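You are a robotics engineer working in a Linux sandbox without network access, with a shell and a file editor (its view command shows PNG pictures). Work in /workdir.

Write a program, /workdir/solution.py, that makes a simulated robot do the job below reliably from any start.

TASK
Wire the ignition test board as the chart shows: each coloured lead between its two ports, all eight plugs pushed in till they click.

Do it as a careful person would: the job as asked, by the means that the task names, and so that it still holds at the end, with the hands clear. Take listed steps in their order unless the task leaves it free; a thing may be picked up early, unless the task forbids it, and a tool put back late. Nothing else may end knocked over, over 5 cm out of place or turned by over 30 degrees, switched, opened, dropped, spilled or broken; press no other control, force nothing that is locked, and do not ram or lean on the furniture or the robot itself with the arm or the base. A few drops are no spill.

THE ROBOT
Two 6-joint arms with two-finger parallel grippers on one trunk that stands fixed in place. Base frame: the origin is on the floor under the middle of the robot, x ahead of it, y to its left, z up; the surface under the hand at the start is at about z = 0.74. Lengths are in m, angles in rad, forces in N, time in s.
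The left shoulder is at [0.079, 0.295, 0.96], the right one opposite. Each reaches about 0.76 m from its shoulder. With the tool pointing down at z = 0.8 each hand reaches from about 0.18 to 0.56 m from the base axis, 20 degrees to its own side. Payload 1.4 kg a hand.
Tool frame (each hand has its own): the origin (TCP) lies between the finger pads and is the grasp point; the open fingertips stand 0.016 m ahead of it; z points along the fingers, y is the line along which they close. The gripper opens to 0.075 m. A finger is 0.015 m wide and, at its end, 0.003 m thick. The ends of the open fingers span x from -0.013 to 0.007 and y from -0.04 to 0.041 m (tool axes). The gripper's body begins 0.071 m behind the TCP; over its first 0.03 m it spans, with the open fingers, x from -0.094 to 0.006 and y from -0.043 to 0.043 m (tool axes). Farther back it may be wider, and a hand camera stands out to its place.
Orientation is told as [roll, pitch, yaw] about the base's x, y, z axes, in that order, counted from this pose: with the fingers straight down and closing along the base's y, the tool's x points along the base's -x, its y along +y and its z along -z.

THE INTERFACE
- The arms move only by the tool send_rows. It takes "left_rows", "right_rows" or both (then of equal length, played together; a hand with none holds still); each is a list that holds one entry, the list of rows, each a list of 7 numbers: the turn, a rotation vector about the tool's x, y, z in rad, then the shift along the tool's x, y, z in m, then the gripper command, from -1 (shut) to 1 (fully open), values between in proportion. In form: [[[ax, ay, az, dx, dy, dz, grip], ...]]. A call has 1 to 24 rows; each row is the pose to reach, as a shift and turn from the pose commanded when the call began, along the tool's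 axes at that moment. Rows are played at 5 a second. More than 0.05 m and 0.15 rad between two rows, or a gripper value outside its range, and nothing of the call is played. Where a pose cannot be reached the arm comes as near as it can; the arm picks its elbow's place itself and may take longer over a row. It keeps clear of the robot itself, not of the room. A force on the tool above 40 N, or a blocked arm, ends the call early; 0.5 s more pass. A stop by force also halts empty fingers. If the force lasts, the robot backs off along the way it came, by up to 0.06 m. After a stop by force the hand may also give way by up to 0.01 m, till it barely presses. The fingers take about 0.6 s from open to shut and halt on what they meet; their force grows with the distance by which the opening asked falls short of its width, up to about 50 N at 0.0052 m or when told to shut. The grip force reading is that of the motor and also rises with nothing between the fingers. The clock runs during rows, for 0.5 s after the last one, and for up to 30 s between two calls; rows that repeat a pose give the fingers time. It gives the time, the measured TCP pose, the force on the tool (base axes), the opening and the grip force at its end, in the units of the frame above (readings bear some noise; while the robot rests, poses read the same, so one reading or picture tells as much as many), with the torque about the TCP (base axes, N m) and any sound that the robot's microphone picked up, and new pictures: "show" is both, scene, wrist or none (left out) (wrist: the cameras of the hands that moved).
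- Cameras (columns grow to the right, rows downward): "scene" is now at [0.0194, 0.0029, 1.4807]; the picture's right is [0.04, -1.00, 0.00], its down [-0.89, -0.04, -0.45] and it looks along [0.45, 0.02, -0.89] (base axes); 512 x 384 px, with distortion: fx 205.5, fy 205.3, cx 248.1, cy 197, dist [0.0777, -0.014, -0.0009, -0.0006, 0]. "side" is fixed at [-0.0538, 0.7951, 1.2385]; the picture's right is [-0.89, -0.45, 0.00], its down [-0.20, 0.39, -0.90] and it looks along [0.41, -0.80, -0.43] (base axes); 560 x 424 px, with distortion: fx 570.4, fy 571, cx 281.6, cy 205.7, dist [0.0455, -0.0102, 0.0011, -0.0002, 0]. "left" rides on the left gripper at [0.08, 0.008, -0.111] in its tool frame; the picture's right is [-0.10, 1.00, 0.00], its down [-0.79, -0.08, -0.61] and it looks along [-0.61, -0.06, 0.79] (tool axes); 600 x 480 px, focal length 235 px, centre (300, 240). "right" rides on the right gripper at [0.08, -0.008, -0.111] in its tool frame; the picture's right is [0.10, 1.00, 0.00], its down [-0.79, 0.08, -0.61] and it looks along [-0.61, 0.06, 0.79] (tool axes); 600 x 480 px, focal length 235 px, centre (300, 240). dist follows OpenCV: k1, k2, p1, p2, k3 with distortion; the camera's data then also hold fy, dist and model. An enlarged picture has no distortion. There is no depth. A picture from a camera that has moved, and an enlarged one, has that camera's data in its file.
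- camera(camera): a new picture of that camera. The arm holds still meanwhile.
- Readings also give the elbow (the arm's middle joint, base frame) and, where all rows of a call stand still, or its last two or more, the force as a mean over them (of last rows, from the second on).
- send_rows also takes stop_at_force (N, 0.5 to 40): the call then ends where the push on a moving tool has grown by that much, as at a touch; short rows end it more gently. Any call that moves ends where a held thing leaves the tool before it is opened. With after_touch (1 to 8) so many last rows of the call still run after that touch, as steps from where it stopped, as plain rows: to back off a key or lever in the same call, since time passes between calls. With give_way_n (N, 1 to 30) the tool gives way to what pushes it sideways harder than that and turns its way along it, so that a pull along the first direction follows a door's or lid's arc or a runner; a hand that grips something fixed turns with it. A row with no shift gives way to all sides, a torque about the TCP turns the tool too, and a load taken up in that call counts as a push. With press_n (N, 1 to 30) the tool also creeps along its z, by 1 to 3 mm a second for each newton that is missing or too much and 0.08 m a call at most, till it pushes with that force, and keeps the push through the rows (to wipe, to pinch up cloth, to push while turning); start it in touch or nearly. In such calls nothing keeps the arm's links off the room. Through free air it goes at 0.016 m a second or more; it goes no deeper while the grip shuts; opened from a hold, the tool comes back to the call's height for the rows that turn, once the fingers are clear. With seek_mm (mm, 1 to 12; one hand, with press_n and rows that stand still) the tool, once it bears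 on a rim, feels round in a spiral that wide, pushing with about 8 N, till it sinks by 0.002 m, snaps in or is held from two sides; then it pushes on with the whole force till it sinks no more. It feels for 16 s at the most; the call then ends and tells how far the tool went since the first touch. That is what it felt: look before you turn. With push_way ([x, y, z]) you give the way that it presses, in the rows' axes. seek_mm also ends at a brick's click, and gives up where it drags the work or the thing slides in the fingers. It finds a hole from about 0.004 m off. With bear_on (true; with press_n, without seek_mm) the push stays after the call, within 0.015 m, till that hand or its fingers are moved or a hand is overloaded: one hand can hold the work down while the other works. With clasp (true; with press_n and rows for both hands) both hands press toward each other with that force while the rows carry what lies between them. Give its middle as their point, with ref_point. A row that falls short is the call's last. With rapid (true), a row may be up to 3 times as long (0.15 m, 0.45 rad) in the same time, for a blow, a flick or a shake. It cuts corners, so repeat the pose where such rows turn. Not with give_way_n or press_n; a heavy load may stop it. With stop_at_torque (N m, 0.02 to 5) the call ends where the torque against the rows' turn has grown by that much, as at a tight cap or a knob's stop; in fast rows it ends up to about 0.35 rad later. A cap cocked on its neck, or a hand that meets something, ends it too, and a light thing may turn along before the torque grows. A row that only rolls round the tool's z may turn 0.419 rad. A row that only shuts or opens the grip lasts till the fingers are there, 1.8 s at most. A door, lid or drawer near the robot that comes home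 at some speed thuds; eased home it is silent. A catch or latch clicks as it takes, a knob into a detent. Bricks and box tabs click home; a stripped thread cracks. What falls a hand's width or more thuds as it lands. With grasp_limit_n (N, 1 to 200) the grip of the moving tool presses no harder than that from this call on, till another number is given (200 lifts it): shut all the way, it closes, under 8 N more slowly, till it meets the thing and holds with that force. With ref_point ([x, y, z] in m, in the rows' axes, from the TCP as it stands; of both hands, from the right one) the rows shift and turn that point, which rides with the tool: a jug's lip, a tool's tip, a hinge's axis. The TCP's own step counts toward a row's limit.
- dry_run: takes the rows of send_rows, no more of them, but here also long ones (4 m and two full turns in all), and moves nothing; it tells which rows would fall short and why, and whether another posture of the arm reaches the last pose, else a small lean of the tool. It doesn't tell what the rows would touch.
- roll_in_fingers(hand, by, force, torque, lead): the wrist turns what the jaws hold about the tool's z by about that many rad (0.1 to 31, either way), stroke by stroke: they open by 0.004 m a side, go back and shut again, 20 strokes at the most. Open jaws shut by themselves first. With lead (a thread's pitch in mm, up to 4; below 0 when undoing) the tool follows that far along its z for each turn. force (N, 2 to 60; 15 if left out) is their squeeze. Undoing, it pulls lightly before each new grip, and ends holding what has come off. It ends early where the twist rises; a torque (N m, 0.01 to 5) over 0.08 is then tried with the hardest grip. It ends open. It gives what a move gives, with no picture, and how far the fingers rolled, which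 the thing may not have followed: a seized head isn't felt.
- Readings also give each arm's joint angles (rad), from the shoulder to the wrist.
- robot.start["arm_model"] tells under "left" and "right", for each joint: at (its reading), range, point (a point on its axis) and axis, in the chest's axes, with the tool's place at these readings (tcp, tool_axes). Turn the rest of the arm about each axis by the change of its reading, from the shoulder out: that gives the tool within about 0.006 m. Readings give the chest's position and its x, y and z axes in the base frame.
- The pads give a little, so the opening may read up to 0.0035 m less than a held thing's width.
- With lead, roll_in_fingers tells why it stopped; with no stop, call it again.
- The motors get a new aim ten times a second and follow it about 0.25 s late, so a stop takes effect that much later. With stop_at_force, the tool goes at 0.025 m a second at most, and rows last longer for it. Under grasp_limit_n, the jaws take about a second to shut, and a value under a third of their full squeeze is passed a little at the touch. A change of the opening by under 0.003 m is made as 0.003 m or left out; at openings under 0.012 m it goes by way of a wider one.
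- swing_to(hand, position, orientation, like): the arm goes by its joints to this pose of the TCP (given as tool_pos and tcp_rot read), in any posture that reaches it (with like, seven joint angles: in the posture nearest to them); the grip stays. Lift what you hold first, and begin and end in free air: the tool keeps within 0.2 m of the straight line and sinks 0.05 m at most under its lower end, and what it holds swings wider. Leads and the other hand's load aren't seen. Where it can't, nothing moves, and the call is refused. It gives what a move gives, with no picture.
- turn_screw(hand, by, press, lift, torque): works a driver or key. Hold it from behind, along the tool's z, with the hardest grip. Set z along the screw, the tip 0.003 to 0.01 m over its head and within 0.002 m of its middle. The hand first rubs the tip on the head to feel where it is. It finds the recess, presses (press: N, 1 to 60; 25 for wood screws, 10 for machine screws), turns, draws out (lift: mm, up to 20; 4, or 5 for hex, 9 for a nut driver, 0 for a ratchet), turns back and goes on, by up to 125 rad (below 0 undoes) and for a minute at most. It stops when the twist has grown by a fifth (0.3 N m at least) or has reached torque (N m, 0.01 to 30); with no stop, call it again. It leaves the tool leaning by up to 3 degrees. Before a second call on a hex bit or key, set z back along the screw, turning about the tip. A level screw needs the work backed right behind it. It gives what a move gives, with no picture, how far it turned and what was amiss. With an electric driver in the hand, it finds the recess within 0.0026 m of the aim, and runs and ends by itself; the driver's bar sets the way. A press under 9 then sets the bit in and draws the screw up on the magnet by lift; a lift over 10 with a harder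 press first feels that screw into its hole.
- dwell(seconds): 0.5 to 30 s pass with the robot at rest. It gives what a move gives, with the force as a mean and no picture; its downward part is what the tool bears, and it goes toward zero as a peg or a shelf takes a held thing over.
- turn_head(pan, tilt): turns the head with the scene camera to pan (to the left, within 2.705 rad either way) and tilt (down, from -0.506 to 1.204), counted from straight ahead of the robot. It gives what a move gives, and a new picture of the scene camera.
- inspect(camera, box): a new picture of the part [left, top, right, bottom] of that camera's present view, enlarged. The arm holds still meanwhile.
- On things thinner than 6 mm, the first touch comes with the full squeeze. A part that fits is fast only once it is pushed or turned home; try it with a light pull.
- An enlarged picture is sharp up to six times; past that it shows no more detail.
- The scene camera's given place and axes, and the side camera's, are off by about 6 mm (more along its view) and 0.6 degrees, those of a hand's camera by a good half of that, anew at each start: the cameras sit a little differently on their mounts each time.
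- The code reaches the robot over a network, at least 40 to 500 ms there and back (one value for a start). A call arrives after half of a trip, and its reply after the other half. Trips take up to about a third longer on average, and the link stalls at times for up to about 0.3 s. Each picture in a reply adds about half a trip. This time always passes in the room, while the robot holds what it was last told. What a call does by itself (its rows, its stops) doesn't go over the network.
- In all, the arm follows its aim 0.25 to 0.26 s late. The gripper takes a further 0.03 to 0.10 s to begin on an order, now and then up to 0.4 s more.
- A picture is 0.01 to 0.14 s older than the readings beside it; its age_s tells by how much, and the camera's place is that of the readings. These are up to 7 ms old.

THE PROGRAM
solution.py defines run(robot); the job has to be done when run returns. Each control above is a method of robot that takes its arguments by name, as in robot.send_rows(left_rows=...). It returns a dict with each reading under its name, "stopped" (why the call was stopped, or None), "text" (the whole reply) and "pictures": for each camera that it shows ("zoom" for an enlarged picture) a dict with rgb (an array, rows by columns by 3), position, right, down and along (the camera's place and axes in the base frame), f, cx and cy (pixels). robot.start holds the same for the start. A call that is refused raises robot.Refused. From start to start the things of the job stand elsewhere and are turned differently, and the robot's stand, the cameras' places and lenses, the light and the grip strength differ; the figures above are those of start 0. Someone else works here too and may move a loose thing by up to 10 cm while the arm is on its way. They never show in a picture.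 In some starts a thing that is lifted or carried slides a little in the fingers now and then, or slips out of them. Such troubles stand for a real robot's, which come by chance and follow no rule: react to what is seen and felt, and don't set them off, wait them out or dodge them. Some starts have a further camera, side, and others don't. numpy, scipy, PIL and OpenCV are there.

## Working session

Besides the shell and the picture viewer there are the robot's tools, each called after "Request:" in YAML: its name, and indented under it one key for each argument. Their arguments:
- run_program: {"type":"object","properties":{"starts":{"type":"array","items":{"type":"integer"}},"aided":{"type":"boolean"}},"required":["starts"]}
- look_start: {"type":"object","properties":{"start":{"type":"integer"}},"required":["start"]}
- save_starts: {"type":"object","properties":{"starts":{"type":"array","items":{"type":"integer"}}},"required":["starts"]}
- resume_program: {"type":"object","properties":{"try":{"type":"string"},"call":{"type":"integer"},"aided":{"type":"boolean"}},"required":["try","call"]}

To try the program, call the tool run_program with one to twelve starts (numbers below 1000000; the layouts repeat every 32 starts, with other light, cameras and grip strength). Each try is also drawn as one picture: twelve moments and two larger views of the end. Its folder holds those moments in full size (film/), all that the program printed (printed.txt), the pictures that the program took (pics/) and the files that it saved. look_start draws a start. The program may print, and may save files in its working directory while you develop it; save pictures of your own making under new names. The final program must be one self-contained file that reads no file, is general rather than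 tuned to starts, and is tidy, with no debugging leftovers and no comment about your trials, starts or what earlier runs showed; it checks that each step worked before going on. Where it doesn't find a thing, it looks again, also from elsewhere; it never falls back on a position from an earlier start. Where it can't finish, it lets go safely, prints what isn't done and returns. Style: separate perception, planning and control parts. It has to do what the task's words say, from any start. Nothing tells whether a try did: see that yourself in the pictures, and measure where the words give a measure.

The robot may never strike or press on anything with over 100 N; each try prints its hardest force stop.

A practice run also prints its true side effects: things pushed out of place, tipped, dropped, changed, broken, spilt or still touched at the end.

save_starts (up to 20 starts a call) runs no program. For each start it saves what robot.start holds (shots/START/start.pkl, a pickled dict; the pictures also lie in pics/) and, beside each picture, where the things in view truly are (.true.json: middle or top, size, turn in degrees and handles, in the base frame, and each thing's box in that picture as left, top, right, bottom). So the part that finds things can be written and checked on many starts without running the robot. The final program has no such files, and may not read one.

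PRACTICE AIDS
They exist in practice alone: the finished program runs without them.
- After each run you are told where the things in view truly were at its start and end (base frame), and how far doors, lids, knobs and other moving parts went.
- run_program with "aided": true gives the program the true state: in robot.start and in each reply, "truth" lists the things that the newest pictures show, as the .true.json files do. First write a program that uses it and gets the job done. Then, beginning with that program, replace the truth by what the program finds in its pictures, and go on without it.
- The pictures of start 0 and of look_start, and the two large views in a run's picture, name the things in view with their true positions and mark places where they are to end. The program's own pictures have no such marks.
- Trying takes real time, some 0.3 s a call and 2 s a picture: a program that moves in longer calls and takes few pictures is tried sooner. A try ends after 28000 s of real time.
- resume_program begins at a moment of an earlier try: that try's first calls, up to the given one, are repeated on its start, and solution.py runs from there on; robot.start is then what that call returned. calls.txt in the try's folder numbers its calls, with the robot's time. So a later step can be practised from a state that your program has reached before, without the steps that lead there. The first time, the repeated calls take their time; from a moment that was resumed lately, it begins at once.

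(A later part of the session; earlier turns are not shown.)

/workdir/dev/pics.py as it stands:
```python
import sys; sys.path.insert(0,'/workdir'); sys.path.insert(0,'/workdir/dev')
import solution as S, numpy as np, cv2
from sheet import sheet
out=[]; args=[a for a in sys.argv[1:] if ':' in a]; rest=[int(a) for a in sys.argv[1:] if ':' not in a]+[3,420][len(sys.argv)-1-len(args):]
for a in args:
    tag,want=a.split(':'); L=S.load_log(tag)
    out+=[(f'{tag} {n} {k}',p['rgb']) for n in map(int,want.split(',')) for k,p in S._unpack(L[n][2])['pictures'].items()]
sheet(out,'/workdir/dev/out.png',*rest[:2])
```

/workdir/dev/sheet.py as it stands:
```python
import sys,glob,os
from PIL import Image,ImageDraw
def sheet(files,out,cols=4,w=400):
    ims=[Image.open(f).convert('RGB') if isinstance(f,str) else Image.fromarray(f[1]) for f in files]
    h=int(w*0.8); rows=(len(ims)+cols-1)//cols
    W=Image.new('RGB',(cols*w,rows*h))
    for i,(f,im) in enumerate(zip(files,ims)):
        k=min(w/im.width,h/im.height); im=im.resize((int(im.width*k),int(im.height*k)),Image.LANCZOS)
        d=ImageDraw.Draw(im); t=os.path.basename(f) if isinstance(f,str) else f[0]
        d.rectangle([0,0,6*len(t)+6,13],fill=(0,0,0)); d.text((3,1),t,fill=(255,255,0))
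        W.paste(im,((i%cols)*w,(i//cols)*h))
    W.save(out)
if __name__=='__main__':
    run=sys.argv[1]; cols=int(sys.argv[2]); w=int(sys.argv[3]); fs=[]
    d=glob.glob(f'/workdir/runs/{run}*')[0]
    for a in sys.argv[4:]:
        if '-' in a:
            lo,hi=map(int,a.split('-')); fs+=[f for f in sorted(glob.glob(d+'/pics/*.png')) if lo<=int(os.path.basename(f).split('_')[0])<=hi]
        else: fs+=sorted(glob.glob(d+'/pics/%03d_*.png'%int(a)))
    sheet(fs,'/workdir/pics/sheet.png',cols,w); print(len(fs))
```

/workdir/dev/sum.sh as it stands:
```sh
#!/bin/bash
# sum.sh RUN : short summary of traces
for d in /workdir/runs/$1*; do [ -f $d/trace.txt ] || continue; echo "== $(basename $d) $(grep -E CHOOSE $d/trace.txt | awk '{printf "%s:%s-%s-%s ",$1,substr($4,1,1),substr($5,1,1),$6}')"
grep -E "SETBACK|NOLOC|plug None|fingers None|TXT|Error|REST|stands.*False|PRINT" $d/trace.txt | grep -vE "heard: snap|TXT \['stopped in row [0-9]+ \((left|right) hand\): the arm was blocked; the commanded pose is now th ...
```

Request:
run_program:
  starts: [2,3,6,8,7,9,12,19,23,25,4,5]
  aided: true

```text
start 2: the program ran to its end; ended at 603 s after 542 calls; force stops 0; side effects: none; picture: runs/040_start2/film.png
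truly, at the start (base frame, m): red lead middle [0.363, 0.132, 0.742]; red bullet plug middle [0.39, 0.329, 0.746], turned -5.0 degrees; red bullet plug middle [0.336, -0.065, 0.746], turned 170.0 degrees; white lead middle [0.356, 0.011, 0.747]; white bullet plug middle [0.324, 0.167, 0.746], turned -170.0 degrees; white bullet plug middle [0.392, -0.143, 0.746], turned 19.0 degrees; yellow lead middle [0.407, 0.104, 0.744]; yellow bullet plug middle [0.427, 0.302, 0.746], turned 177.0 degrees; yellow bullet plug middle [0.347, -0.082, 0.746], turned -18.0 degrees; green lead middle [0.446, -0.021, 0.742]; green bullet plug middle [0.453, 0.138, 0.746], turned -1.0 degrees; green bullet plug middle [0.439, -0.18, 0.746], turned 9.0 degrees; thrust washer middle [0.382, 0.4, 0.748], turned 90.0 degrees; blue work t-shirt middle [0.518, -0.357, 0.783], its own corners (two of the hem, then the upper outer ends) [[0.635, -0.391, 0.742], [0.565, -0.25, 0.742], [0.514, -0.279, 0.749], [0.543, -0.399, 0.741]], the middle of its top edge [0.451, -0.253, 0.745], 12% lying open; case dowel middle [0.44, 0.4, 0.754], turned 90.0 degrees; thrust washer middle [0.382, 0.45, 0.748], turned 90.0 degrees
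truly, at the end (base frame, m): red lead middle [0.554, 0.187, 0.882]; red bullet plug middle [0.533, 0.288, 0.786], turned 160.0 degrees; red bullet plug middle [0.533, 0.103, 0.786], turned -70.0 degrees; white lead middle [0.533, 0.179, 0.874]; white bullet plug middle [0.533, 0.212, 0.786], turned -37.0 degrees; white bullet plug middle [0.533, 0.141, 0.786], turned -89.0 degrees; yellow lead middle [0.537, -0.074, 0.884]; yellow bullet plug middle [0.533, 0.027, 0.786], turned -168.0 degrees; yellow bullet plug middle [0.533, -0.157, 0.786], turned -67.0 degrees; green lead middle [0.547, -0.036, 0.873]; green bullet plug middle [0.533, -0.011, 0.786], turned -112.0 degrees; green bullet plug middle [0.533, -0.08, 0.786], turned 7.0 degrees; shift drum middle [0.5, 0.445, 0.791], turned 90.0 degrees; thrust washer middle [0.382, 0.45, 0.748], turned 90.0 degrees; thrust washer middle [0.382, 0.4, 0.748], turned 90.0 degrees; case dowel middle [0.44, 0.4, 0.754], turned 90.0 degrees
seated 8 calls 543 setbacks 1 rests 1

start 3: the program ran to its end; ended at 654 s after 611 calls; force stops 0; side effects: none; picture: runs/040_start3/film.png
truly, at the start (base frame, m): red lead middle [0.241, 0.077, 0.742]; red bullet plug middle [0.244, 0.276, 0.746], turned 7.0 degrees; red bullet plug middle [0.237, -0.122, 0.746], turned 178.0 degrees; white lead middle [0.284, -0.036, 0.742]; white bullet plug middle [0.279, 0.123, 0.746], turned -180.0 degrees; white bullet plug middle [0.289, -0.195, 0.746], turned 9.0 degrees; yellow lead middle [0.328, 0.003, 0.742]; yellow bullet plug middle [0.329, 0.202, 0.746], turned 177.0 degrees; yellow bullet plug middle [0.327, -0.196, 0.746], turned 161.0 degrees; green lead middle [0.36, 0.035, 0.742]; green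 bullet plug middle [0.366, 0.194, 0.746], turned -1.0 degrees; green bullet plug middle [0.354, -0.124, 0.746], turned 10.0 degrees; countershaft middle [0.45, 0.345, 0.795], turned 90.0 degrees; case dowel middle [0.34, 0.35, 0.754], turned 90.0 degrees; shift drum middle [0.4, 0.395, 0.791], turned 90.0 degrees; thrust washer middle [0.282, 0.35, 0.748], turned 90.0 degrees
truly, at the end (base frame, m): red lead middle [0.437, 0.141, 0.886]; red bullet plug middle [0.433, 0.238, 0.786], turned 179.0 degrees; red bullet plug middle [0.433, 0.053, 0.786], turned -69.0 degrees; white lead middle [0.448, 0.111, 0.87]; white bullet plug middle [0.433, 0.162, 0.786], turned 148.0 degrees; white bullet plug middle [0.433, 0.091, 0.786], turned -63.0 degrees; yellow lead middle [0.448, -0.104, 0.884]; yellow bullet plug middle [0.433, -0.023, 0.786], turned -134.0 degrees; yellow bullet plug middle [0.433, -0.207, 0.786], turned 63.0 degrees; green lead middle [0.438, -0.091, 0.875]; green bullet plug middle [0.433, -0.061, 0.786], turned -101.0 degrees; green bullet plug middle [0.433, -0.13, 0.787], turned 13.0 degrees; shift drum middle [0.4, 0.395, 0.791], turned 90.0 degrees; blue work t-shirt middle [0.418, -0.407, 0.783], its own corners (two of the hem, then the upper outer ends) [[0.535, -0.441, 0.742], [0.465, -0.3, 0.742], [0.414, -0.329, 0.749], [0.443, -0.449, 0.741]], the middle of its top edge [0.351, -0.303, 0.745], 12% lying open; case dowel middle [0.34, 0.4, 0.754], turned 90.0 degrees; countershaft middle [0.45, 0.345, 0.795], turned 90.0 degrees
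seated 8 calls 612 setbacks 0 rests 2

start 6: the program ran to its end; ended at 419 s after 384 calls; force stops 0; side effects: none; picture: runs/040_start6/film.png
truly, at the start (base frame, m): red lead middle [0.324, 0.008, 0.742]; red bullet plug middle [0.343, 0.206, 0.746], turned 1.0 degrees; red bullet plug middle [0.306, -0.191, 0.746], turned 174.0 degrees; white lead middle [0.331, -0.097, 0.743]; white bullet plug middle [0.314, 0.059, 0.746], turned -172.0 degrees; white bullet plug middle [0.324, -0.256, 0.746], turned -4.0 degrees; yellow lead middle [0.371, -0.071, 0.742]; yellow bullet plug middle [0.348, 0.125, 0.746], turned 18.0 degrees; yellow bullet plug middle [0.36, -0.27, 0.746], turned 124.0 degrees; green lead middle [0.381, -0.027, 0.744]; green bullet plug middle [0.392, 0.132, 0.746], turned 173.0 degrees; green bullet plug middle [0.355, -0.182, 0.746], turned -9.0 degrees; thrust washer middle [0.332, 0.3, 0.748], turned 90.0 degrees; case dowel middle [0.39, 0.3, 0.754], turned 90.0 degrees; countershaft middle [0.5, 0.295, 0.795], turned 90.0 degrees; shift drum middle [0.45, 0.345, 0.791], turned 90.0 degrees
truly, at the end (base frame, m): red lead middle [0.489, 0.097, 0.886]; red bullet plug middle [0.483, 0.188, 0.786], turned -176.0 degrees; red bullet plug middle [0.483, 0.003, 0.786], turned -40.0 degrees; white lead middle [0.471, 0.117, 0.836]; white bullet plug middle [0.483, 0.041, 0.786], turned -165.0 degrees; white bullet plug middle [0.483, 0.112, 0.786], turned 2.0 degrees; yellow lead middle [0.503, -0.157, 0.881]; yellow bullet plug middle [0.483, -0.073, 0.786], turned -105.0 degrees; yellow bullet plug middle [0.483, -0.257, 0.786], turned 0.0 degrees; green lead middle [0.497, -0.145, 0.874]; green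 bullet plug middle [0.483, -0.111, 0.786], turned -147.0 degrees; green bullet plug middle [0.483, -0.18, 0.786], turned -23.0 degrees; shift drum middle [0.45, 0.345, 0.791], turned 90.0 degrees; blue work t-shirt middle [0.469, -0.457, 0.783], its own corners (two of the hem, then the upper outer ends) [[0.585, -0.491, 0.742], [0.515, -0.349, 0.742], [0.464, -0.379, 0.749], [0.493, -0.499, 0.741]], the middle of its top edge [0.401, -0.353, 0.745], 12% lying open; purple marked gear middle [0.32, 0.56, 0.748], turned 90.0 degrees; case dowel middle [0.39, 0.35, 0.754], turned 90.0 degrees
seated 8 calls 385 setbacks 0 rests 1

start 8: the program ran to its end; ended at 1137 s after 1021 calls; force stops 4, the hardest at 41 N; side effects: none; picture: runs/040_start8/film.png
truly, at the start (base frame, m): red lead middle [0.238, 0.089, 0.743]; red bullet plug middle [0.272, 0.285, 0.746], turned 169.0 degrees; red bullet plug middle [0.226, -0.108, 0.746], turned 5.0 degrees; white lead middle [0.242, 0.067, 0.746]; white bullet plug middle [0.22, 0.223, 0.746], turned -167.0 degrees; white bullet plug middle [0.24, -0.091, 0.746], turned -3.0 degrees; yellow lead middle [0.283, 0.042, 0.742]; yellow bullet plug middle [0.291, 0.241, 0.746], turned 172.0 degrees; yellow bullet plug middle [0.274, -0.156, 0.746], turned 172.0 degrees; green lead middle [0.334, 0.022, 0.742]; green bullet plug middle [0.338, 0.181, 0.746], turned 0.0 degrees; green bullet plug middle [0.331, -0.137, 0.746], turned 10.0 degrees; countershaft middle [0.45, 0.395, 0.795], turned 90.0 degrees; case dowel middle [0.34, 0.4, 0.754], turned 90.0 degrees; thrust washer middle [0.282, 0.4, 0.748], turned 90.0 degrees; shift drum middle [0.4, 0.445, 0.791], turned 90.0 degrees
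truly, at the end (base frame, m): red lead middle [0.487, 0.196, 0.843]; red bullet plug middle [0.433, 0.288, 0.786], turned 124.0 degrees; red bullet plug middle [0.433, 0.103, 0.786], turned 22.0 degrees; white lead middle [0.441, 0.185, 0.872]; white bullet plug middle [0.433, 0.212, 0.786], turned -26.0 degrees; white bullet plug middle [0.433, 0.141, 0.786], turned -122.0 degrees; yellow lead middle [0.451, -0.084, 0.879]; yellow bullet plug middle [0.433, 0.027, 0.786], turned 133.0 degrees; yellow bullet plug middle [0.433, -0.157, 0.786], turned 8.0 degrees; green lead middle [0.455, -0.038, 0.87]; green bullet plug middle [0.433, -0.011, 0.786], turned -116.0 degrees; green bullet plug middle [0.433, -0.08, 0.786], turned -7.0 degrees; shift drum middle [0.4, 0.445, 0.791], turned 90.0 degrees; countershaft middle [0.45, 0.395, 0.795], turned 90.0 degrees; main shaft middle [0.5, 0.445, 0.803], turned 90.0 degrees; thrust washer middle [0.282, 0.45, 0.748], turned 90.0 degrees
seated 8 calls 1022 setbacks 15 rests 2

start 7: the program ran to its end; ended at 875 s after 524 calls; force stops 1, the hardest at 40 N; side effects: none; picture: runs/040_start7/film.png
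truly, at the start (base frame, m): red lead middle [0.276, 0.105, 0.742]; red bullet plug middle [0.278, 0.304, 0.746], turned 174.0 degrees; red bullet plug middle [0.274, -0.094, 0.746], turned 178.0 degrees; white lead middle [0.309, 0.061, 0.743]; white bullet plug middle [0.288, 0.219, 0.746], turned -173.0 degrees; white bullet plug middle [0.335, -0.095, 0.746], turned 10.0 degrees; yellow lead middle [0.359, 0.081, 0.742]; yellow bullet plug middle [0.337, 0.279, 0.746], turned -175.0 degrees; yellow bullet plug middle [0.369, -0.117, 0.746], turned 106.0 degrees; green lead middle [0.408, 0.01, 0.742]; green bullet plug middle [0.411, 0.169, 0.746], turned 0.0 degrees; green bullet plug middle [0.405, -0.149, 0.746], turned 11.0 degrees; thrust washer middle [0.332, 0.4, 0.748], turned 90.0 degrees; case dowel middle [0.39, 0.4, 0.754], turned 90.0 degrees; countershaft middle [0.5, 0.395, 0.795], turned 90.0 degrees; shift drum middle [0.45, 0.445, 0.791], turned 90.0 degrees
truly, at the end (base frame, m): red lead middle [0.493, 0.211, 0.884]; red bullet plug middle [0.483, 0.288, 0.786], turned -158.0 degrees; red bullet plug middle [0.483, 0.103, 0.786], turned 27.0 degrees; white lead middle [0.487, 0.188, 0.874]; white bullet plug middle [0.483, 0.212, 0.786], turned -155.0 degrees; white bullet plug middle [0.483, 0.141, 0.786], turned 14.0 degrees; yellow lead middle [0.515, -0.055, 0.871]; yellow bullet plug middle [0.483, 0.027, 0.786], turned -91.0 degrees; yellow bullet plug middle [0.483, -0.157, 0.786], turned -14.0 degrees; green lead middle [0.493, -0.04, 0.876]; green bullet plug middle [0.483, -0.011, 0.786], turned -177.0 degrees; green bullet plug middle [0.483, -0.08, 0.786], turned 14.0 degrees; shift drum middle [0.45, 0.445, 0.791],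 turned 90.0 degrees; case dowel middle [0.39, 0.45, 0.754], turned 90.0 degrees; blue work t-shirt middle [0.469, -0.357, 0.783], its own corners (two of the hem, then the upper outer ends) [[0.585, -0.391, 0.742], [0.515, -0.249, 0.742], [0.464, -0.279, 0.749], [0.493, -0.399, 0.741]], the middle of its top edge [0.401, -0.253, 0.745], 12% lying open; thrust washer middle [0.332, 0.45, 0.748], turned 90.0 degrees
seated 8 calls 525 setbacks 3 rests 1

start 9: the program ran to its end; ended at 1691 s after 1528 calls; force stops 1, the hardest at 40 N; side effects: none; picture: runs/040_start9/film.png
truly, at the start (base frame, m): red lead middle [0.336, 0.005, 0.742]; red bullet plug middle [0.326, 0.204, 0.746], turned 11.0 degrees; red bullet plug middle [0.345, -0.194, 0.746], turned -178.0 degrees; white lead middle [0.384, 0.009, 0.744]; white bullet plug middle [0.383, 0.166, 0.746], turned 171.0 degrees; white bullet plug middle [0.423, -0.143, 0.746], turned 27.0 degrees; yellow lead middle [0.398, -0.081, 0.742]; yellow bullet plug middle [0.421, 0.116, 0.746], turned 7.0 degrees; yellow bullet plug middle [0.386, -0.279, 0.746], turned 5.0 degrees; green lead middle [0.452, -0.043, 0.742]; green bullet plug middle [0.456, 0.116, 0.746], turned 0.0 degrees; green bullet plug middle [0.449, -0.202, 0.746], turned 13.0 degrees; thrust washer middle [0.382, 0.3, 0.748], turned 90.0 degrees; case dowel middle [0.44, 0.3, 0.754], turned 90.0 degrees; thrust washer middle [0.382, 0.35, 0.748], turned 90.0 degrees; case dowel middle [0.44, 0.35, 0.754], turned 90.0 degrees
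truly, at the end (base frame, m): red lead middle [0.504, 0.108, 0.804]; red bullet plug middle [0.533, 0.188, 0.786], turned -105.0 degrees; red bullet plug middle [0.533, 0.003, 0.786], turned 10.0 degrees; white lead middle [0.512, 0.041, 0.824]; white bullet plug middle [0.533, 0.112, 0.786], turned 87.0 degrees; white bullet plug middle [0.533, 0.041, 0.786], turned -22.0 degrees; yellow lead middle [0.551, -0.155, 0.882]; yellow bullet plug middle [0.533, -0.073, 0.786], turned -101.0 degrees; yellow bullet plug middle [0.533, -0.257, 0.786], turned 4.0 degrees; green lead middle [0.544, -0.143, 0.875]; green bullet plug middle [0.533, -0.111, 0.786], turned -142.0 degrees; green bullet plug middle [0.533, -0.18, 0.786], turned -22.0 degrees; thrust washer middle [0.382, 0.35, 0.748], turned 90.0 degrees; purple marked gear middle [0.37, 0.56, 0.748], turned 90.0 degrees; shift drum middle [0.5, 0.345, 0.791], turned 90.0 degrees; case dowel middle [0.44, 0.35, 0.754], turned 90.0 degrees
seated 8 calls 1529 setbacks 11 rests 12

start 12: the program ran to its end; ended at 513 s after 376 calls; force stops 0; side effects: none; picture: runs/040_start12/film.png
truly, at the start (base frame, m): red lead middle [0.363, 0.132, 0.742]; red bullet plug middle [0.374, 0.331, 0.746], turned -2.0 degrees; red bullet plug middle [0.353, -0.067, 0.746], turned 177.0 degrees; white lead middle [0.378, 0.115, 0.744]; white bullet plug middle [0.306, 0.253, 0.746], turned -145.0 degrees; white bullet plug middle [0.415, -0.04, 0.746], turned 10.0 degrees; yellow lead middle [0.423, 0.032, 0.742]; yellow bullet plug middle [0.424, 0.231, 0.746], turned 176.0 degrees; yellow bullet plug middle [0.423, -0.167, 0.746], turned 176.0 degrees; green lead middle [0.46, 0.032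, 0.742]; green bullet plug middle [0.464, 0.191, 0.746], turned 0.0 degrees; green bullet plug middle [0.455, -0.126, 0.746], turned 10.0 degrees; thrust washer middle [0.382, 0.4, 0.748], turned 90.0 degrees; case dowel middle [0.44, 0.4, 0.754], turned 90.0 degrees; thrust washer middle [0.382, 0.45, 0.748], turned 90.0 degrees; countershaft middle [0.55, 0.395, 0.795], turned 90.0 degrees
truly, at the end (base frame, m): red lead middle [0.544, 0.191, 0.885]; red bullet plug middle [0.533, 0.288, 0.786], turned -161.0 degrees; red bullet plug middle [0.533, 0.103, 0.786], turned -64.0 degrees; white lead middle [0.552, 0.167, 0.869]; white bullet plug middle [0.533, 0.212, 0.786], turned -157.0 degrees; white bullet plug middle [0.533, 0.141, 0.786], turned -73.0 degrees; yellow lead middle [0.55, -0.056, 0.882]; yellow bullet plug middle [0.533, 0.027, 0.786], turned -103.0 degrees; yellow bullet plug middle [0.533, -0.157, 0.786], turned -5.0 degrees; green lead middle [0.542, -0.043, 0.875]; green bullet plug middle [0.533, -0.011, 0.786], turned -172.0 degrees; green bullet plug middle [0.533, -0.08, 0.786], turned 19.0 degrees; thrust washer middle [0.382, 0.45, 0.748], turned 90.0 degrees; shift drum middle [0.5, 0.445, 0.791], turned 90.0 degrees; thrust washer middle [0.382, 0.4, 0.748], turned 90.0 degrees; case dowel middle [0.44, 0.45, 0.754], turned 90.0 degrees
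seated 8 calls 377 setbacks 0 rests 1

start 19: the program ran to its end; ended at 735 s after 514 calls; force stops 0; side effects: none; picture: runs/040_start19/film.png
truly, at the start (base frame, m): red lead middle [0.341, 0.004, 0.742]; red bullet plug middle [0.34, 0.203, 0.746], turned 8.0 degrees; red bullet plug middle [0.34, -0.195, 0.746], turned 179.0 degrees; white lead middle [0.373, 0.14, 0.742]; white bullet plug middle [0.349, 0.297, 0.746], turned -173.0 degrees; white bullet plug middle [0.398, -0.018, 0.746], turned 16.0 degrees; yellow lead middle [0.413, 0.005, 0.742]; yellow bullet plug middle [0.412, 0.204, 0.746], turned 178.0 degrees; yellow bullet plug middle [0.414, -0.194, 0.746], turned 162.0 degrees; green lead middle [0.448, -0.007, 0.742]; green bullet plug middle [0.447, 0.152, 0.746], turned 2.0 degrees; green bullet plug middle [0.449, -0.166, 0.746], turned 12.0 degrees; thrust washer middle [0.382, 0.35, 0.748], turned 90.0 degrees; case dowel middle [0.44, 0.35, 0.754], turned 90.0 degrees; thrust washer middle [0.382, 0.4, 0.748], turned 90.0 degrees; case dowel middle [0.44, 0.4, 0.754], turned 90.0 degrees
truly, at the end (base frame, m): red lead middle [0.547, 0.137, 0.885]; red bullet plug middle [0.533, 0.238, 0.787], turned 180.0 degrees; red bullet plug middle [0.533, 0.053, 0.786], turned -82.0 degrees; white lead middle [0.543, 0.12, 0.874]; white bullet plug middle [0.533, 0.162, 0.786], turned -175.0 degrees; white bullet plug middle [0.533, 0.091, 0.786], turned -36.0 degrees; yellow lead middle [0.548, -0.107, 0.883]; yellow bullet plug middle [0.533, -0.023, 0.786], turned -103.0 degrees; yellow bullet plug middle [0.533, -0.207, 0.786], turned -5.0 degrees; green lead middle [0.544, -0.084, 0.873]; green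 bullet plug middle [0.533, -0.061, 0.786], turned -98.0 degrees; green bullet plug middle [0.533, -0.13, 0.786], turned 10.0 degrees; shift drum middle [0.5, 0.395, 0.791], turned 90.0 degrees; blue work t-shirt middle [0.518, -0.407, 0.783], its own corners (two of the hem, then the upper outer ends) [[0.635, -0.441, 0.742], [0.565, -0.3, 0.742], [0.514, -0.329, 0.749], [0.543, -0.449, 0.741]], the middle of its top edge [0.451, -0.303, 0.745], 12% lying open; thrust washer middle [0.382, 0.4, 0.748], turned 90.0 degrees; case dowel middle [0.44, 0.4, 0.754], turned 90.0 degrees
seated 8 calls 515 setbacks 13 rests 4

start 23: the program ran to its end; ended at 498 s after 404 calls; force stops 0; side effects: none; picture: runs/040_start23/film.png
truly, at the start (base frame, m): red lead middle [0.339, 0.101, 0.742]; red bullet plug middle [0.333, 0.3, 0.746], turned 11.0 degrees; red bullet plug middle [0.345, -0.098, 0.746], turned -179.0 degrees; white lead middle [0.377, 0.153, 0.743]; white bullet plug middle [0.357, 0.31, 0.746], turned -174.0 degrees; white bullet plug middle [0.406, -0.003, 0.746], turned 13.0 degrees; yellow lead middle [0.404, 0.188, 0.744]; yellow bullet plug middle [0.43, 0.384, 0.746], turned -178.0 degrees; yellow bullet plug middle [0.363, -0.007, 0.746], turned -5.0 degrees; green lead middle [0.451, 0.075, 0.742]; green bullet plug middle [0.454, 0.234, 0.746], turned 0.0 degrees; green bullet plug middle [0.449, -0.084, 0.746], turned 11.0 degrees; blue work t-shirt middle [0.518, -0.307, 0.783], its own corners (two of the hem, then the upper outer ends) [[0.635, -0.341, 0.742], [0.565, -0.2, 0.742], [0.514, -0.229, 0.749], [0.543, -0.349, 0.741]], the middle of its top edge [0.451, -0.203, 0.745], 12% lying open; thrust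 washer middle [0.382, 0.45, 0.748], turned 90.0 degrees; case dowel middle [0.44, 0.45, 0.754], turned 90.0 degrees; thrust washer middle [0.382, 0.5, 0.748], turned 90.0 degrees
truly, at the end (base frame, m): red lead middle [0.55, 0.24, 0.884]; red bullet plug middle [0.533, 0.338, 0.786], turned 180.0 degrees; red bullet plug middle [0.533, 0.153, 0.786], turned -64.0 degrees; white lead middle [0.541, 0.221, 0.873]; white bullet plug middle [0.533, 0.262, 0.786], turned -154.0 degrees; white bullet plug middle [0.533, 0.191, 0.786], turned -68.0 degrees; yellow lead middle [0.518, -0.163, 0.718]; yellow bullet plug middle [0.533, -0.107, 0.786], turned -180.0 degrees; yellow bullet plug middle [0.513, -0.183, 0.526], turned -49.0 degrees; green lead middle [0.541, -0.011, 0.873]; green bullet plug middle [0.533, 0.039, 0.786], turned 167.0 degrees; green bullet plug middle [0.533, -0.03, 0.786], turned 7.0 degrees; shift drum middle [0.5, 0.495, 0.791], turned 90.0 degrees; thrust washer middle [0.382, 0.45, 0.748], turned 90.0 degrees; thrust washer middle [0.382, 0.5, 0.748], turned 90.0 degrees; case dowel middle [0.44, 0.45, 0.754], turned 90.0 degrees
seated 7 calls 405 setbacks 24 rests 0

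start 25: the program ran to its end; ended at 466 s after 356 calls; force stops 0; side effects: none; picture: runs/040_start25/film.png
truly, at the start (base frame, m): red lead middle [0.364, -0.013, 0.742]; red bullet plug middle [0.387, 0.181, 0.746], turned 3.0 degrees; red bullet plug middle [0.339, -0.207, 0.746], turned 178.0 degrees; white lead middle [0.346, -0.041, 0.744]; white bullet plug middle [0.306, 0.112, 0.746], turned 20.0 degrees; white bullet plug middle [0.4, -0.19, 0.746], turned -157.0 degrees; yellow lead middle [0.413, -0.107, 0.742]; yellow bullet plug middle [0.427, 0.091, 0.746], turned 171.0 degrees; yellow bullet plug middle [0.396, -0.305, 0.746], turned 171.0 degrees; green lead middle [0.462, -0.09, 0.742]; green bullet plug middle [0.464, 0.069, 0.746], turned 0.0 degrees; green bullet plug middle [0.459, -0.249, 0.746], turned 11.0 degrees; purple marked gear middle [0.37, 0.51, 0.748], turned 90.0 degrees; thrust washer middle [0.382, 0.3, 0.748], turned 90.0 degrees; case dowel middle [0.44, 0.3, 0.754], turned 90.0 degrees; thrust washer middle [0.382, 0.25, 0.748], turned 90.0 degrees
truly, at the end (base frame, m): red lead middle [0.544, 0.039, 0.886]; red bullet plug middle [0.533, 0.138, 0.786], turned -179.0 degrees; red bullet plug middle [0.533, -0.047, 0.787], turned -90.0 degrees; white lead middle [0.544, 0.015, 0.873]; white bullet plug middle [0.533, 0.062, 0.786], turned 147.0 degrees; white bullet plug middle [0.533, -0.009, 0.786], turned -14.0 degrees; yellow lead middle [0.548, -0.207, 0.883]; yellow bullet plug middle [0.533, -0.123, 0.786], turned -109.0 degrees; yellow bullet plug middle [0.533, -0.307, 0.786], turned -7.0 degrees; green lead middle [0.542, -0.195, 0.875]; green bullet plug middle [0.533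, -0.161, 0.786], turned -171.0 degrees; green bullet plug middle [0.533, -0.23, 0.786], turned 6.0 degrees; blue work t-shirt middle [0.518, -0.507, 0.783], its own corners (two of the hem, then the upper outer ends) [[0.635, -0.541, 0.742], [0.565, -0.4, 0.742], [0.514, -0.429, 0.749], [0.543, -0.549, 0.741]], the middle of its top edge [0.451, -0.403, 0.745], 12% lying open; purple marked gear middle [0.37, 0.51, 0.748], turned 90.0 degrees; shift drum middle [0.5, 0.295, 0.791], turned 90.0 degrees; thrust washer middle [0.382, 0.3, 0.748], turned 90.0 degrees
seated 8 calls 357 setbacks 0 rests 1

start 4: the program ran to its end; ended at 556 s after 340 calls; force stops 0; side effects: none; picture: runs/040_start4/film.png
truly, at the start (base frame, m): red lead middle [0.332, -0.077, 0.742]; red bullet plug middle [0.335, 0.122, 0.746], turned 8.0 degrees; red bullet plug middle [0.329, -0.276, 0.746], turned 178.0 degrees; white lead middle [0.389, 0.016, 0.742]; white bullet plug middle [0.371, 0.174, 0.746], turned -175.0 degrees; white bullet plug middle [0.405, -0.142, 0.746], turned 180.0 degrees; yellow lead middle [0.424, -0.015, 0.742]; yellow bullet plug middle [0.445, 0.183, 0.746], turned 169.0 degrees; yellow bullet plug middle [0.401, -0.213, 0.746], turned 170.0 degrees; green lead middle [0.447, -0.048, 0.742]; green bullet plug middle [0.452, 0.111, 0.746], turned 0.0 degrees; green bullet plug middle [0.442, -0.207, 0.746], turned 13.0 degrees; thrust washer middle [0.382, 0.3, 0.748], turned 90.0 degrees; case dowel middle [0.44, 0.3, 0.754], turned 90.0 degrees; thrust washer middle [0.382, 0.35, 0.748], turned 90.0 degrees; countershaft middle [0.55, 0.295, 0.795], turned 90.0 degrees
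truly, at the end (base frame, m): red lead middle [0.332, -0.077, 0.742]; red bullet plug middle [0.335, 0.122, 0.746], turned 8.0 degrees; red bullet plug middle [0.329, -0.276, 0.746], turned 178.0 degrees; white lead middle [0.543, 0.069, 0.876]; white bullet plug middle [0.533, 0.112, 0.786], turned -176.0 degrees; white bullet plug middle [0.533, 0.041, 0.79], turned -40.0 degrees; yellow lead middle [0.427, -0.016, 0.742]; yellow bullet plug middle [0.445, 0.183, 0.746], turned 172.0 degrees; yellow bullet plug middle [0.401, -0.213, 0.746], turned 168.0 degrees; green lead middle [0.544, -0.145, 0.875]; green bullet plug middle [0.533, -0.111, 0.786], turned -159.0 degrees; green bullet plug middle [0.533, -0.18, 0.786], turned -1.0 degrees; blue work t-shirt middle [0.518, -0.457, 0.783], its own corners (two of the hem, then the upper outer ends) [[0.635, -0.491, 0.742], [0.565, -0.35, 0.742], [0.514, -0.379, 0.749], [0.543, -0.499, 0.741]], the middle of its top edge [0.451, -0.353, 0.745], 12% lying open; thrust washer middle [0.382, 0.35, 0.748], turned 90.0 degrees; purple marked gear middle [0.37, 0.56, 0.748], turned 90.0 degrees; shift drum middle [0.5, 0.345, 0.791], turned 90.0 degrees
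seated 3 calls 341 setbacks 23 rests 0

start 5: the program ran to its end; ended at 520 s after 383 calls; force stops 0; side effects: none; picture: runs/040_start5/film.png
truly, at the start (base frame, m): red lead middle [0.294, 0.104, 0.742]; red bullet plug middle [0.3, 0.303, 0.746], turned 7.0 degrees; red bullet plug middle [0.288, -0.095, 0.746], turned 178.0 degrees; white lead middle [0.338, 0.021, 0.742]; white bullet plug middle [0.335, 0.18, 0.746], turned 180.0 degrees; white bullet plug middle [0.341, -0.138, 0.746], turned 9.0 degrees; yellow lead middle [0.377, 0.059, 0.742]; yellow bullet plug middle [0.377, 0.259, 0.746], turned 178.0 degrees; yellow bullet plug middle [0.378, -0.139, 0.746], turned 160.0 degrees; green lead middle [0.408, 0.111, 0.742]; green bullet plug middle [0.416, 0.269, 0.746], turned -1.0 degrees; green bullet plug middle [0.401, -0.048, 0.746], turned 9.0 degrees; thrust washer middle [0.332, 0.4, 0.748], turned 90.0 degrees; case dowel middle [0.39, 0.4, 0.754], turned 90.0 degrees; countershaft middle [0.5, 0.395, 0.795], turned 90.0 degrees; shift drum middle [0.45, 0.445, 0.791], turned 90.0 degrees
truly, at the end (base frame, m): red lead middle [0.488, 0.192, 0.886]; red bullet plug middle [0.483, 0.288, 0.786], turned -179.0 degrees; red bullet plug middle [0.483, 0.103, 0.786], turned -77.0 degrees; white lead middle [0.503, 0.155, 0.855]; white bullet plug middle [0.483, 0.212, 0.786], turned 179.0 degrees; white bullet plug middle [0.483, 0.141, 0.786], turned -67.0 degrees; yellow lead middle [0.505, -0.064, 0.882]; yellow bullet plug middle [0.483, 0.027, 0.786], turned 173.0 degrees; yellow bullet plug middle [0.483, -0.157, 0.786], turned -4.0 degrees; green lead middle [0.489, -0.015, 0.855]; green bullet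 plug middle [0.483, -0.08, 0.786], turned 155.0 degrees; green bullet plug middle [0.483, -0.011, 0.786], turned 47.0 degrees; shift drum middle [0.45, 0.445, 0.791], turned 90.0 degrees; case dowel middle [0.39, 0.45, 0.754], turned 90.0 degrees; countershaft middle [0.5, 0.395, 0.795], turned 90.0 degrees; thrust washer middle [0.332, 0.45, 0.748], turned 90.0 degrees
seated 8 calls 384 setbacks 1 rests 0
```

```bash
cd /workdir; dev/sum.sh 040 110 7 | sed 's/== 040_start/== /' | cut -c1-330
```

```text
== 12 10:l-w-C 50:l-w-1 94:r-g-D 148:l-g-5 190:l-r-A 230:l-r-2 275:r-y-E 316:l-y-4 336:r-y-4 
328 REST [-155.5 49.7 -13.3] [-0.50 0.87 0.01]
== 19 10:l-w-C 46:l-w-1 84:r-g-D 124:r-g-5 154:r-g-5 160:l-g-5 166:r-g-5 172:l-g-5 178:r-g-5 184:l-g-5 190:r-g-5 196:l-g-5 202:r-g-5 208:l-g-5 214:r-g-5 220:l-g-5 226:r-g-5 232:l-g-5 254:r-g-5 289:r-y-E 331:l-y-4 355:r-y-4 389:l-r-A 456:l-r-2 478:l-r-2 
146 REST [-157.0 29.5 -9.5] [-0.67 0.74 -0.04]
157 plug None 0.67
157 SETBACK the green plug was not under the hand
163 plug None 0.66
163 SETBACK the green plug was not under the hand
169 plug None 0.68
169 SETBACK the green plug was not under the hand
== 2 10:r-g-D 90:l-g-5 110:l-g-5 144:l-y-4 182:r-y-E 296:l-w-C 341:r-w-1 376:l-w-C 417:l-r-A 457:l-r-2 518:l-r-2 
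102 REST [-117.3 58.0 -8.7] [-0.50 0.87 -0.04]
338 SETBACK could not get the fingers round the white plug
== 23 10:l-r-A 45:l-r-2 83:l-g-5 119:r-g-D 162:l-y-E 233:l-w-C 276:l-w-1 
274  stands red 2 False [0.0] 0
312 SETBACK no loose plug was seen within reach
314  stands white C False [0.0] 0.36
316 SETBACK no loose plug was seen within reach
320 SETBACK no loose plug was seen within reach
324 SETBACK no loose plug was seen within reach
328 SETBACK no loose plug was seen within reach
== 25 10:r-g-D 42:r-g-5 87:l-w-C 123:r-w-1 165:r-y-E 203:r-y-4 223:r-y-4 261:l-r-A 305:l-r-2 
203  stands green 5 False [0.0] 0
215 REST [-154.3 46.6 -13.7] [-0.49 0.85 0.18]
223  stands green D False [0.0] 0
== 3 10:l-w-C 60:l-w-1 99:r-g-D 145:r-g-5 207:r-y-E 280:r-y-E 328:r-y-4 362:r-y-4 434:l-r-A 492:l-r-A 514:l-r-2 534:l-r-2 
115  NOLOC tip[-0.2 -0.5 31.9] tilt[0.2 0.1]
354 REST [-155.7 -7.6 -12.9] [-0.59 0.81 0.01]
526 REST [-156.7 -48.0 -13.5] [-0.50 -0.87 0.01]
== 4 10:r-g-D 44:l-w-C 80:l-g-5 88:l-g-5 96:l-g-5 107:l-w-1 181:l-w-1 187:r-w-1 193:l-w-1 199:r-w-1 205:l-w-1 211:r-w-1 217:l-w-1 223:r-w-1 229:l-w-1 235:r-w-1 241:l-w-1 247:r-w-1 253:l-w-1 259:r-w-1 265:l-w-1 271:r-w-1 277:r-g-5 318:l-w-1 324:r-w-1 330:l-w-1 336:r-w-1 
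 84 plug None 0.58
 84 SETBACK the green plug was not under the hand
 92 plug None 0.56
 92 SETBACK the green plug was not under the hand
100 plug None 0.58
103 plug None 0.45
103 SETBACK the green plug lies out of reach
== 5 10:l-w-C 50:l-w-1 86:l-r-A 121:l-r-2 169:r-y-E 206:l-y-4 241:l-g-D 301:r-g-5 349:r-g-5 359:l-g-5 
303  NOLOC 
306  NOLOC 
356 plug None 0.51
356 plug None 0.52
356 SETBACK lost sight of the green plug
== 6 10:r-w-C 94:l-w-1 126:r-g-D 164:r-g-5 198:r-y-E 235:r-y-4 255:r-y-4 295:l-r-A 336:r-r-2 
247 REST [-179.9 27.3 -13.1] [-0.58 0.80 0.18]
255  stands green D False [0.0] 0
== 7 10:r-g-D 48:l-g-5 97:r-g-5 117:r-w-1 156:l-w-C 196:l-r-A 237:r-y-E 319:r-y-E 331:l-y-E 345:r-y-E 369:l-y-4 403:r-y-4 447:r-r-2 492:l-r-A 
233 TXT ['stopped in row 1 (left hand): the force on the tool passed its limit at 40 N (the readings are from 
233 SETBACK the left arm was stopped on its way
328 plug None 0.39
328 plug None 0.38
328 SETBACK lost sight of the yellow plug
340 plug None 0.39
340 plug None 0.42
== 8 12:r-g-D 79:r-g-5 157:r-g-5 181:l-w-C 226:r-y-E 271:l-w-C 317:r-w-1 336:l-y-4 407:r-y-E 427:r-y-E 458:r-y-E 528:l-w-C 573:r-w-1 594:l-r-A 668:l-r-A 696:l-r-2 742:r-w-1 786:l-w-C 835:r-w-C 850:l-w-C 871:l-w-C 910:l-w-C 929:r-w-C 938:r-w-C 949:l-w-C 975:l-w-C 
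  2 fingers None
223 SETBACK could not get the fingers round the white plug
268 SETBACK could not get the fingers round the yellow plug
313 SETBACK could not get the fingers round the white plug
333 TXT ["stopped in row 3 (right hand): the arm was blocked (arm near the robot's body)"]
333 SETBACK the right arm was stopped on its way
419 REST [-142.9 -198.5 -11.0] [-0.66 -0.73 0.18]
== 9 12:l-w-C 56:l-w-1 177:l-w-1 198:l-w-1 375:r-w-1 411:r-g-D 507:r-g-D 537:r-g-5 575:r-y-E 648:r-y-4 670:r-y-4 709:l-r-A 756:r-r-2 792:l-r-A 825:l-r-A 862:l-r-A 895:l-r-A 948:l-r-A 967:l-r-A 1001:l-r-A 1035:r-r-A 1061:l-w-C 1100:l-w-C 1132:r-r-A 1209:l-w-C 1229:l-w-C 1249:l-w-C 1285:r-w-C 1309:r-w-C 1485:l-w-C 
  2 fingers None
 56  stands white C False [0.0] 0.06
 85  NOLOC tip[1.1 -0.0 -3.8] tilt[-1.1 0.6]
139  NOLOC tip[4.1 -1.4 -12.5] tilt[-2.7 1.7]
177  stands white 1 False [0.0] 0.27
177 PRINT Port 1 has lost its plug.
177  stands white C False [0.0] 0.75
```

View /workdir/runs/040_start23/film.png

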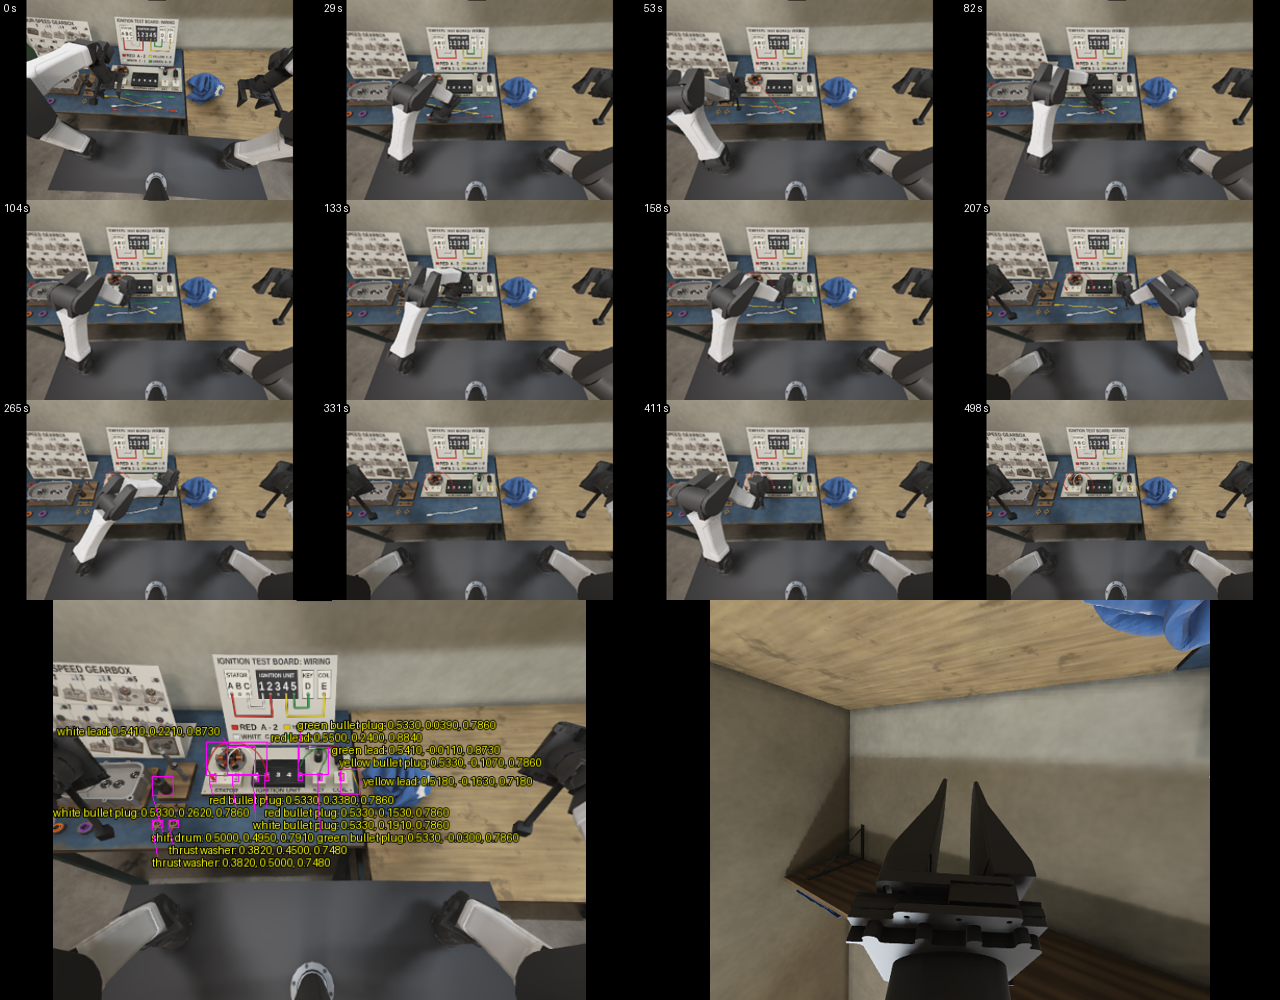

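```bash
cd /workdir; sed -n '/^146 REST/,/^166 /p' runs/040_start19/trace.txt | cut -c1-140; sed -n '/^ 80 CHOOSE/,/^ 88 /p;/^1[3-9][0-9] /p' runs/040_start4/trace.txt | grep -vE "replan|loc tip.*[^-][0-9]\.[0-9]\] tilt" | cut -c1-140 | head -48; python3 dev/pics.py 040.19:156,157 040.4:83,84,183,184 3 420
```

```text
146 REST [-157.0 29.5 -9.5] [-0.67 0.74 -0.04]
148  loc  err[-0.4 5.5 1.0][0.4 0.0 -1.0]
150  grip 0.026 0.0262
154  stands green 5 True [0.0] 0
154  stands green 5 True [0.0] 0
154 CHOOSE t=203 right green 5 -39.8 [0.0 -76.0 11.9] hd-180 dip90 truth-err[0.5 69.0 0.0] dip90 lean47 roll0 c0.0 crowd [0.0, 0.0, 0.0, 0.0
156  loc  err[-4.2 4.2 -0.2][0.8 -0.0 -0.3]
157 plug None 0.67
157 SETBACK the green plug was not under the hand
160  stands green 5 True [0.0] 0
160  stands green 5 True [0.0] 0
160 CHOOSE t=215 left green 5 -39.7 [0.0 -76.0 11.9] hd-180 dip90 truth-err[0.5 69.0 0.0] dip90 lean47 roll0 c0.0 crowd [0.0, 0.0, 0.0, 0.0,
162  loc  err[-12.1 -4.5 4.5][-4.8 -1.6 1.7]
163 plug None 0.66
163 SETBACK the green plug was not under the hand
166  stands green 5 True [0.0] 0
 80 CHOOSE t=107 left green 5 -25.7 [-58.6 16.1 -31.2] hd11 dip16 truth-err[7.5 2.2 -4.7] dip35 lean33 roll-45 c1.0 crowd [0.0, 0.0, 0.9, 0.
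 83  loc  err[4.8 3.4 6.2][-1.9 -0.3 -0.9]
 84 plug None 0.58
 84 SETBACK the green plug was not under the hand
 88 CHOOSE t=126 left green 5 -24.13 [-51.2 18.2 -30.8] hd12 dip17 truth-err[14.8 4.3 -4.5] dip35 lean33 roll-45 c0.8 crowd [0.0, 0.0, 0.9, 
132  held out13.6 deep6.5 y-0.2 lean36.2 yaw-0.5 sh0.73 w10.5 truth-err[2.4 -0.5 -1.0] dip90
137  held out13.7 deep6.4 y-0.2 lean36.0 yaw-0.5 sh0.73 w10.5 truth-err[2.6 -1.0 -1.1] dip90
139  loc tip[-0.0 -0.9 -1.3] tilt[-0.2 0.1]
140  press 8 slant0.0
141  loc tip[-0.5 -0.9 -1.3] tilt[0.1 0.0]
142  held out13.8 deep6.7 y-0.2 lean36.8 yaw-0.5 sh0.73 w10.5 truth-err[3.1 -0.1 -1.3] dip90
145  held out13.6 deep6.3 y-0.2 lean35.4 yaw-0.4 sh0.71 w10.4 truth-err[2.2 -1.5 -1.6] dip90
148  held out13.7 deep6.5 y-0.2 lean36.1 yaw-0.5 sh0.72 w10.4 truth-err[2.9 -0.9 -0.7] dip90
150  loc tip[0.5 -0.7 -1.2] tilt[-0.1 -0.0]
151  press 8 slant0.0
152  loc tip[-0.6 -0.6 -1.3] tilt[0.5 -0.2]
153  held out13.2 deep5.9 y-0.2 lean32.6 yaw-0.3 sh0.76 w10.4 truth-err[2.6 -0.1 -1.0] dip90
156  held out13.2 deep5.9 y-0.2 lean32.0 yaw-0.3 sh0.72 w10.4 truth-err[2.3 -0.5 -1.1] dip90
159  held out13.2 deep5.6 y-0.2 lean32.8 yaw-0.3 sh0.81 w10.4 truth-err[2.1 -1.0 -0.1] dip86
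161  loc tip[-0.2 -1.1 -1.2] tilt[0.4 0.3]
162  press 8 slant0.0
163  loc tip[-1.1 0.1 -4.3] tilt[0.5 0.1]
164  held out12.2 deep4.9 y-0.2 lean28.8 yaw-0.1 sh0.69 w10.4 truth-err[2.0 -0.1 0.5] dip87
166  press 18 slant0.0
167  loc tip[0.4 0.0 -8.6] tilt[-3.1 0.9]
168  held out13.0 deep6.5 y-0.2 lean30.4 yaw-0.2 sh0.58 w10.3 truth-err[0.7 -0.3 -0.0] dip86
170  press 24 slant0.0
171  loc tip[0.8 0.0 -9.7] tilt[-1.5 0.4]
172  held out13.0 deep6.8 y-0.1 lean30.7 yaw-0.2 sh0.57 w10.3 truth-err[1.1 0.2 -0.6] dip87
174  press 28 slant0.0
176  held out12.6 deep7.3 y-0.2 lean29.3 yaw-0.2 sh0.52 w10.0 truth-err[0.4 0.6 -0.8] dip87
177  grip 0.021 0.0211
181  stands white 1 True [5.5] 0.72
181  stands white 1 True [11.0] 0.47
181  stands white 1 True [0.0] 0.43
181  stands white 1 True [5.5] 0.71
181  stands white 1 True [11.0] 0.47
181  stands white 1 True [0.0] 0.43
181 CHOOSE t=256 left white 1 -39.79 [-0.0 76.1 17.3] hd-180 dip90 truth-err[0.5 0.1 1.5] dip89 lean47 roll0 c0.0 crowd [0.0, 0.0, 0.0, 0.0,
183  loc  err[0.6 -2.3 0.4][-2.3 -0.0 -1.0]
184 plug None 0.71
184 SETBACK the white plug was not under the hand
187  stands white 1 True [5.5] 0.74
187  stands white 1 True [11.0] 0.47
187  stands white 1 True [0.0] 0.42
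187  stands white 1 True [5.5] 0.71
187  stands white 1 True [11.0] 0.47
187  stands white 1 True [0.0] 0.42
```

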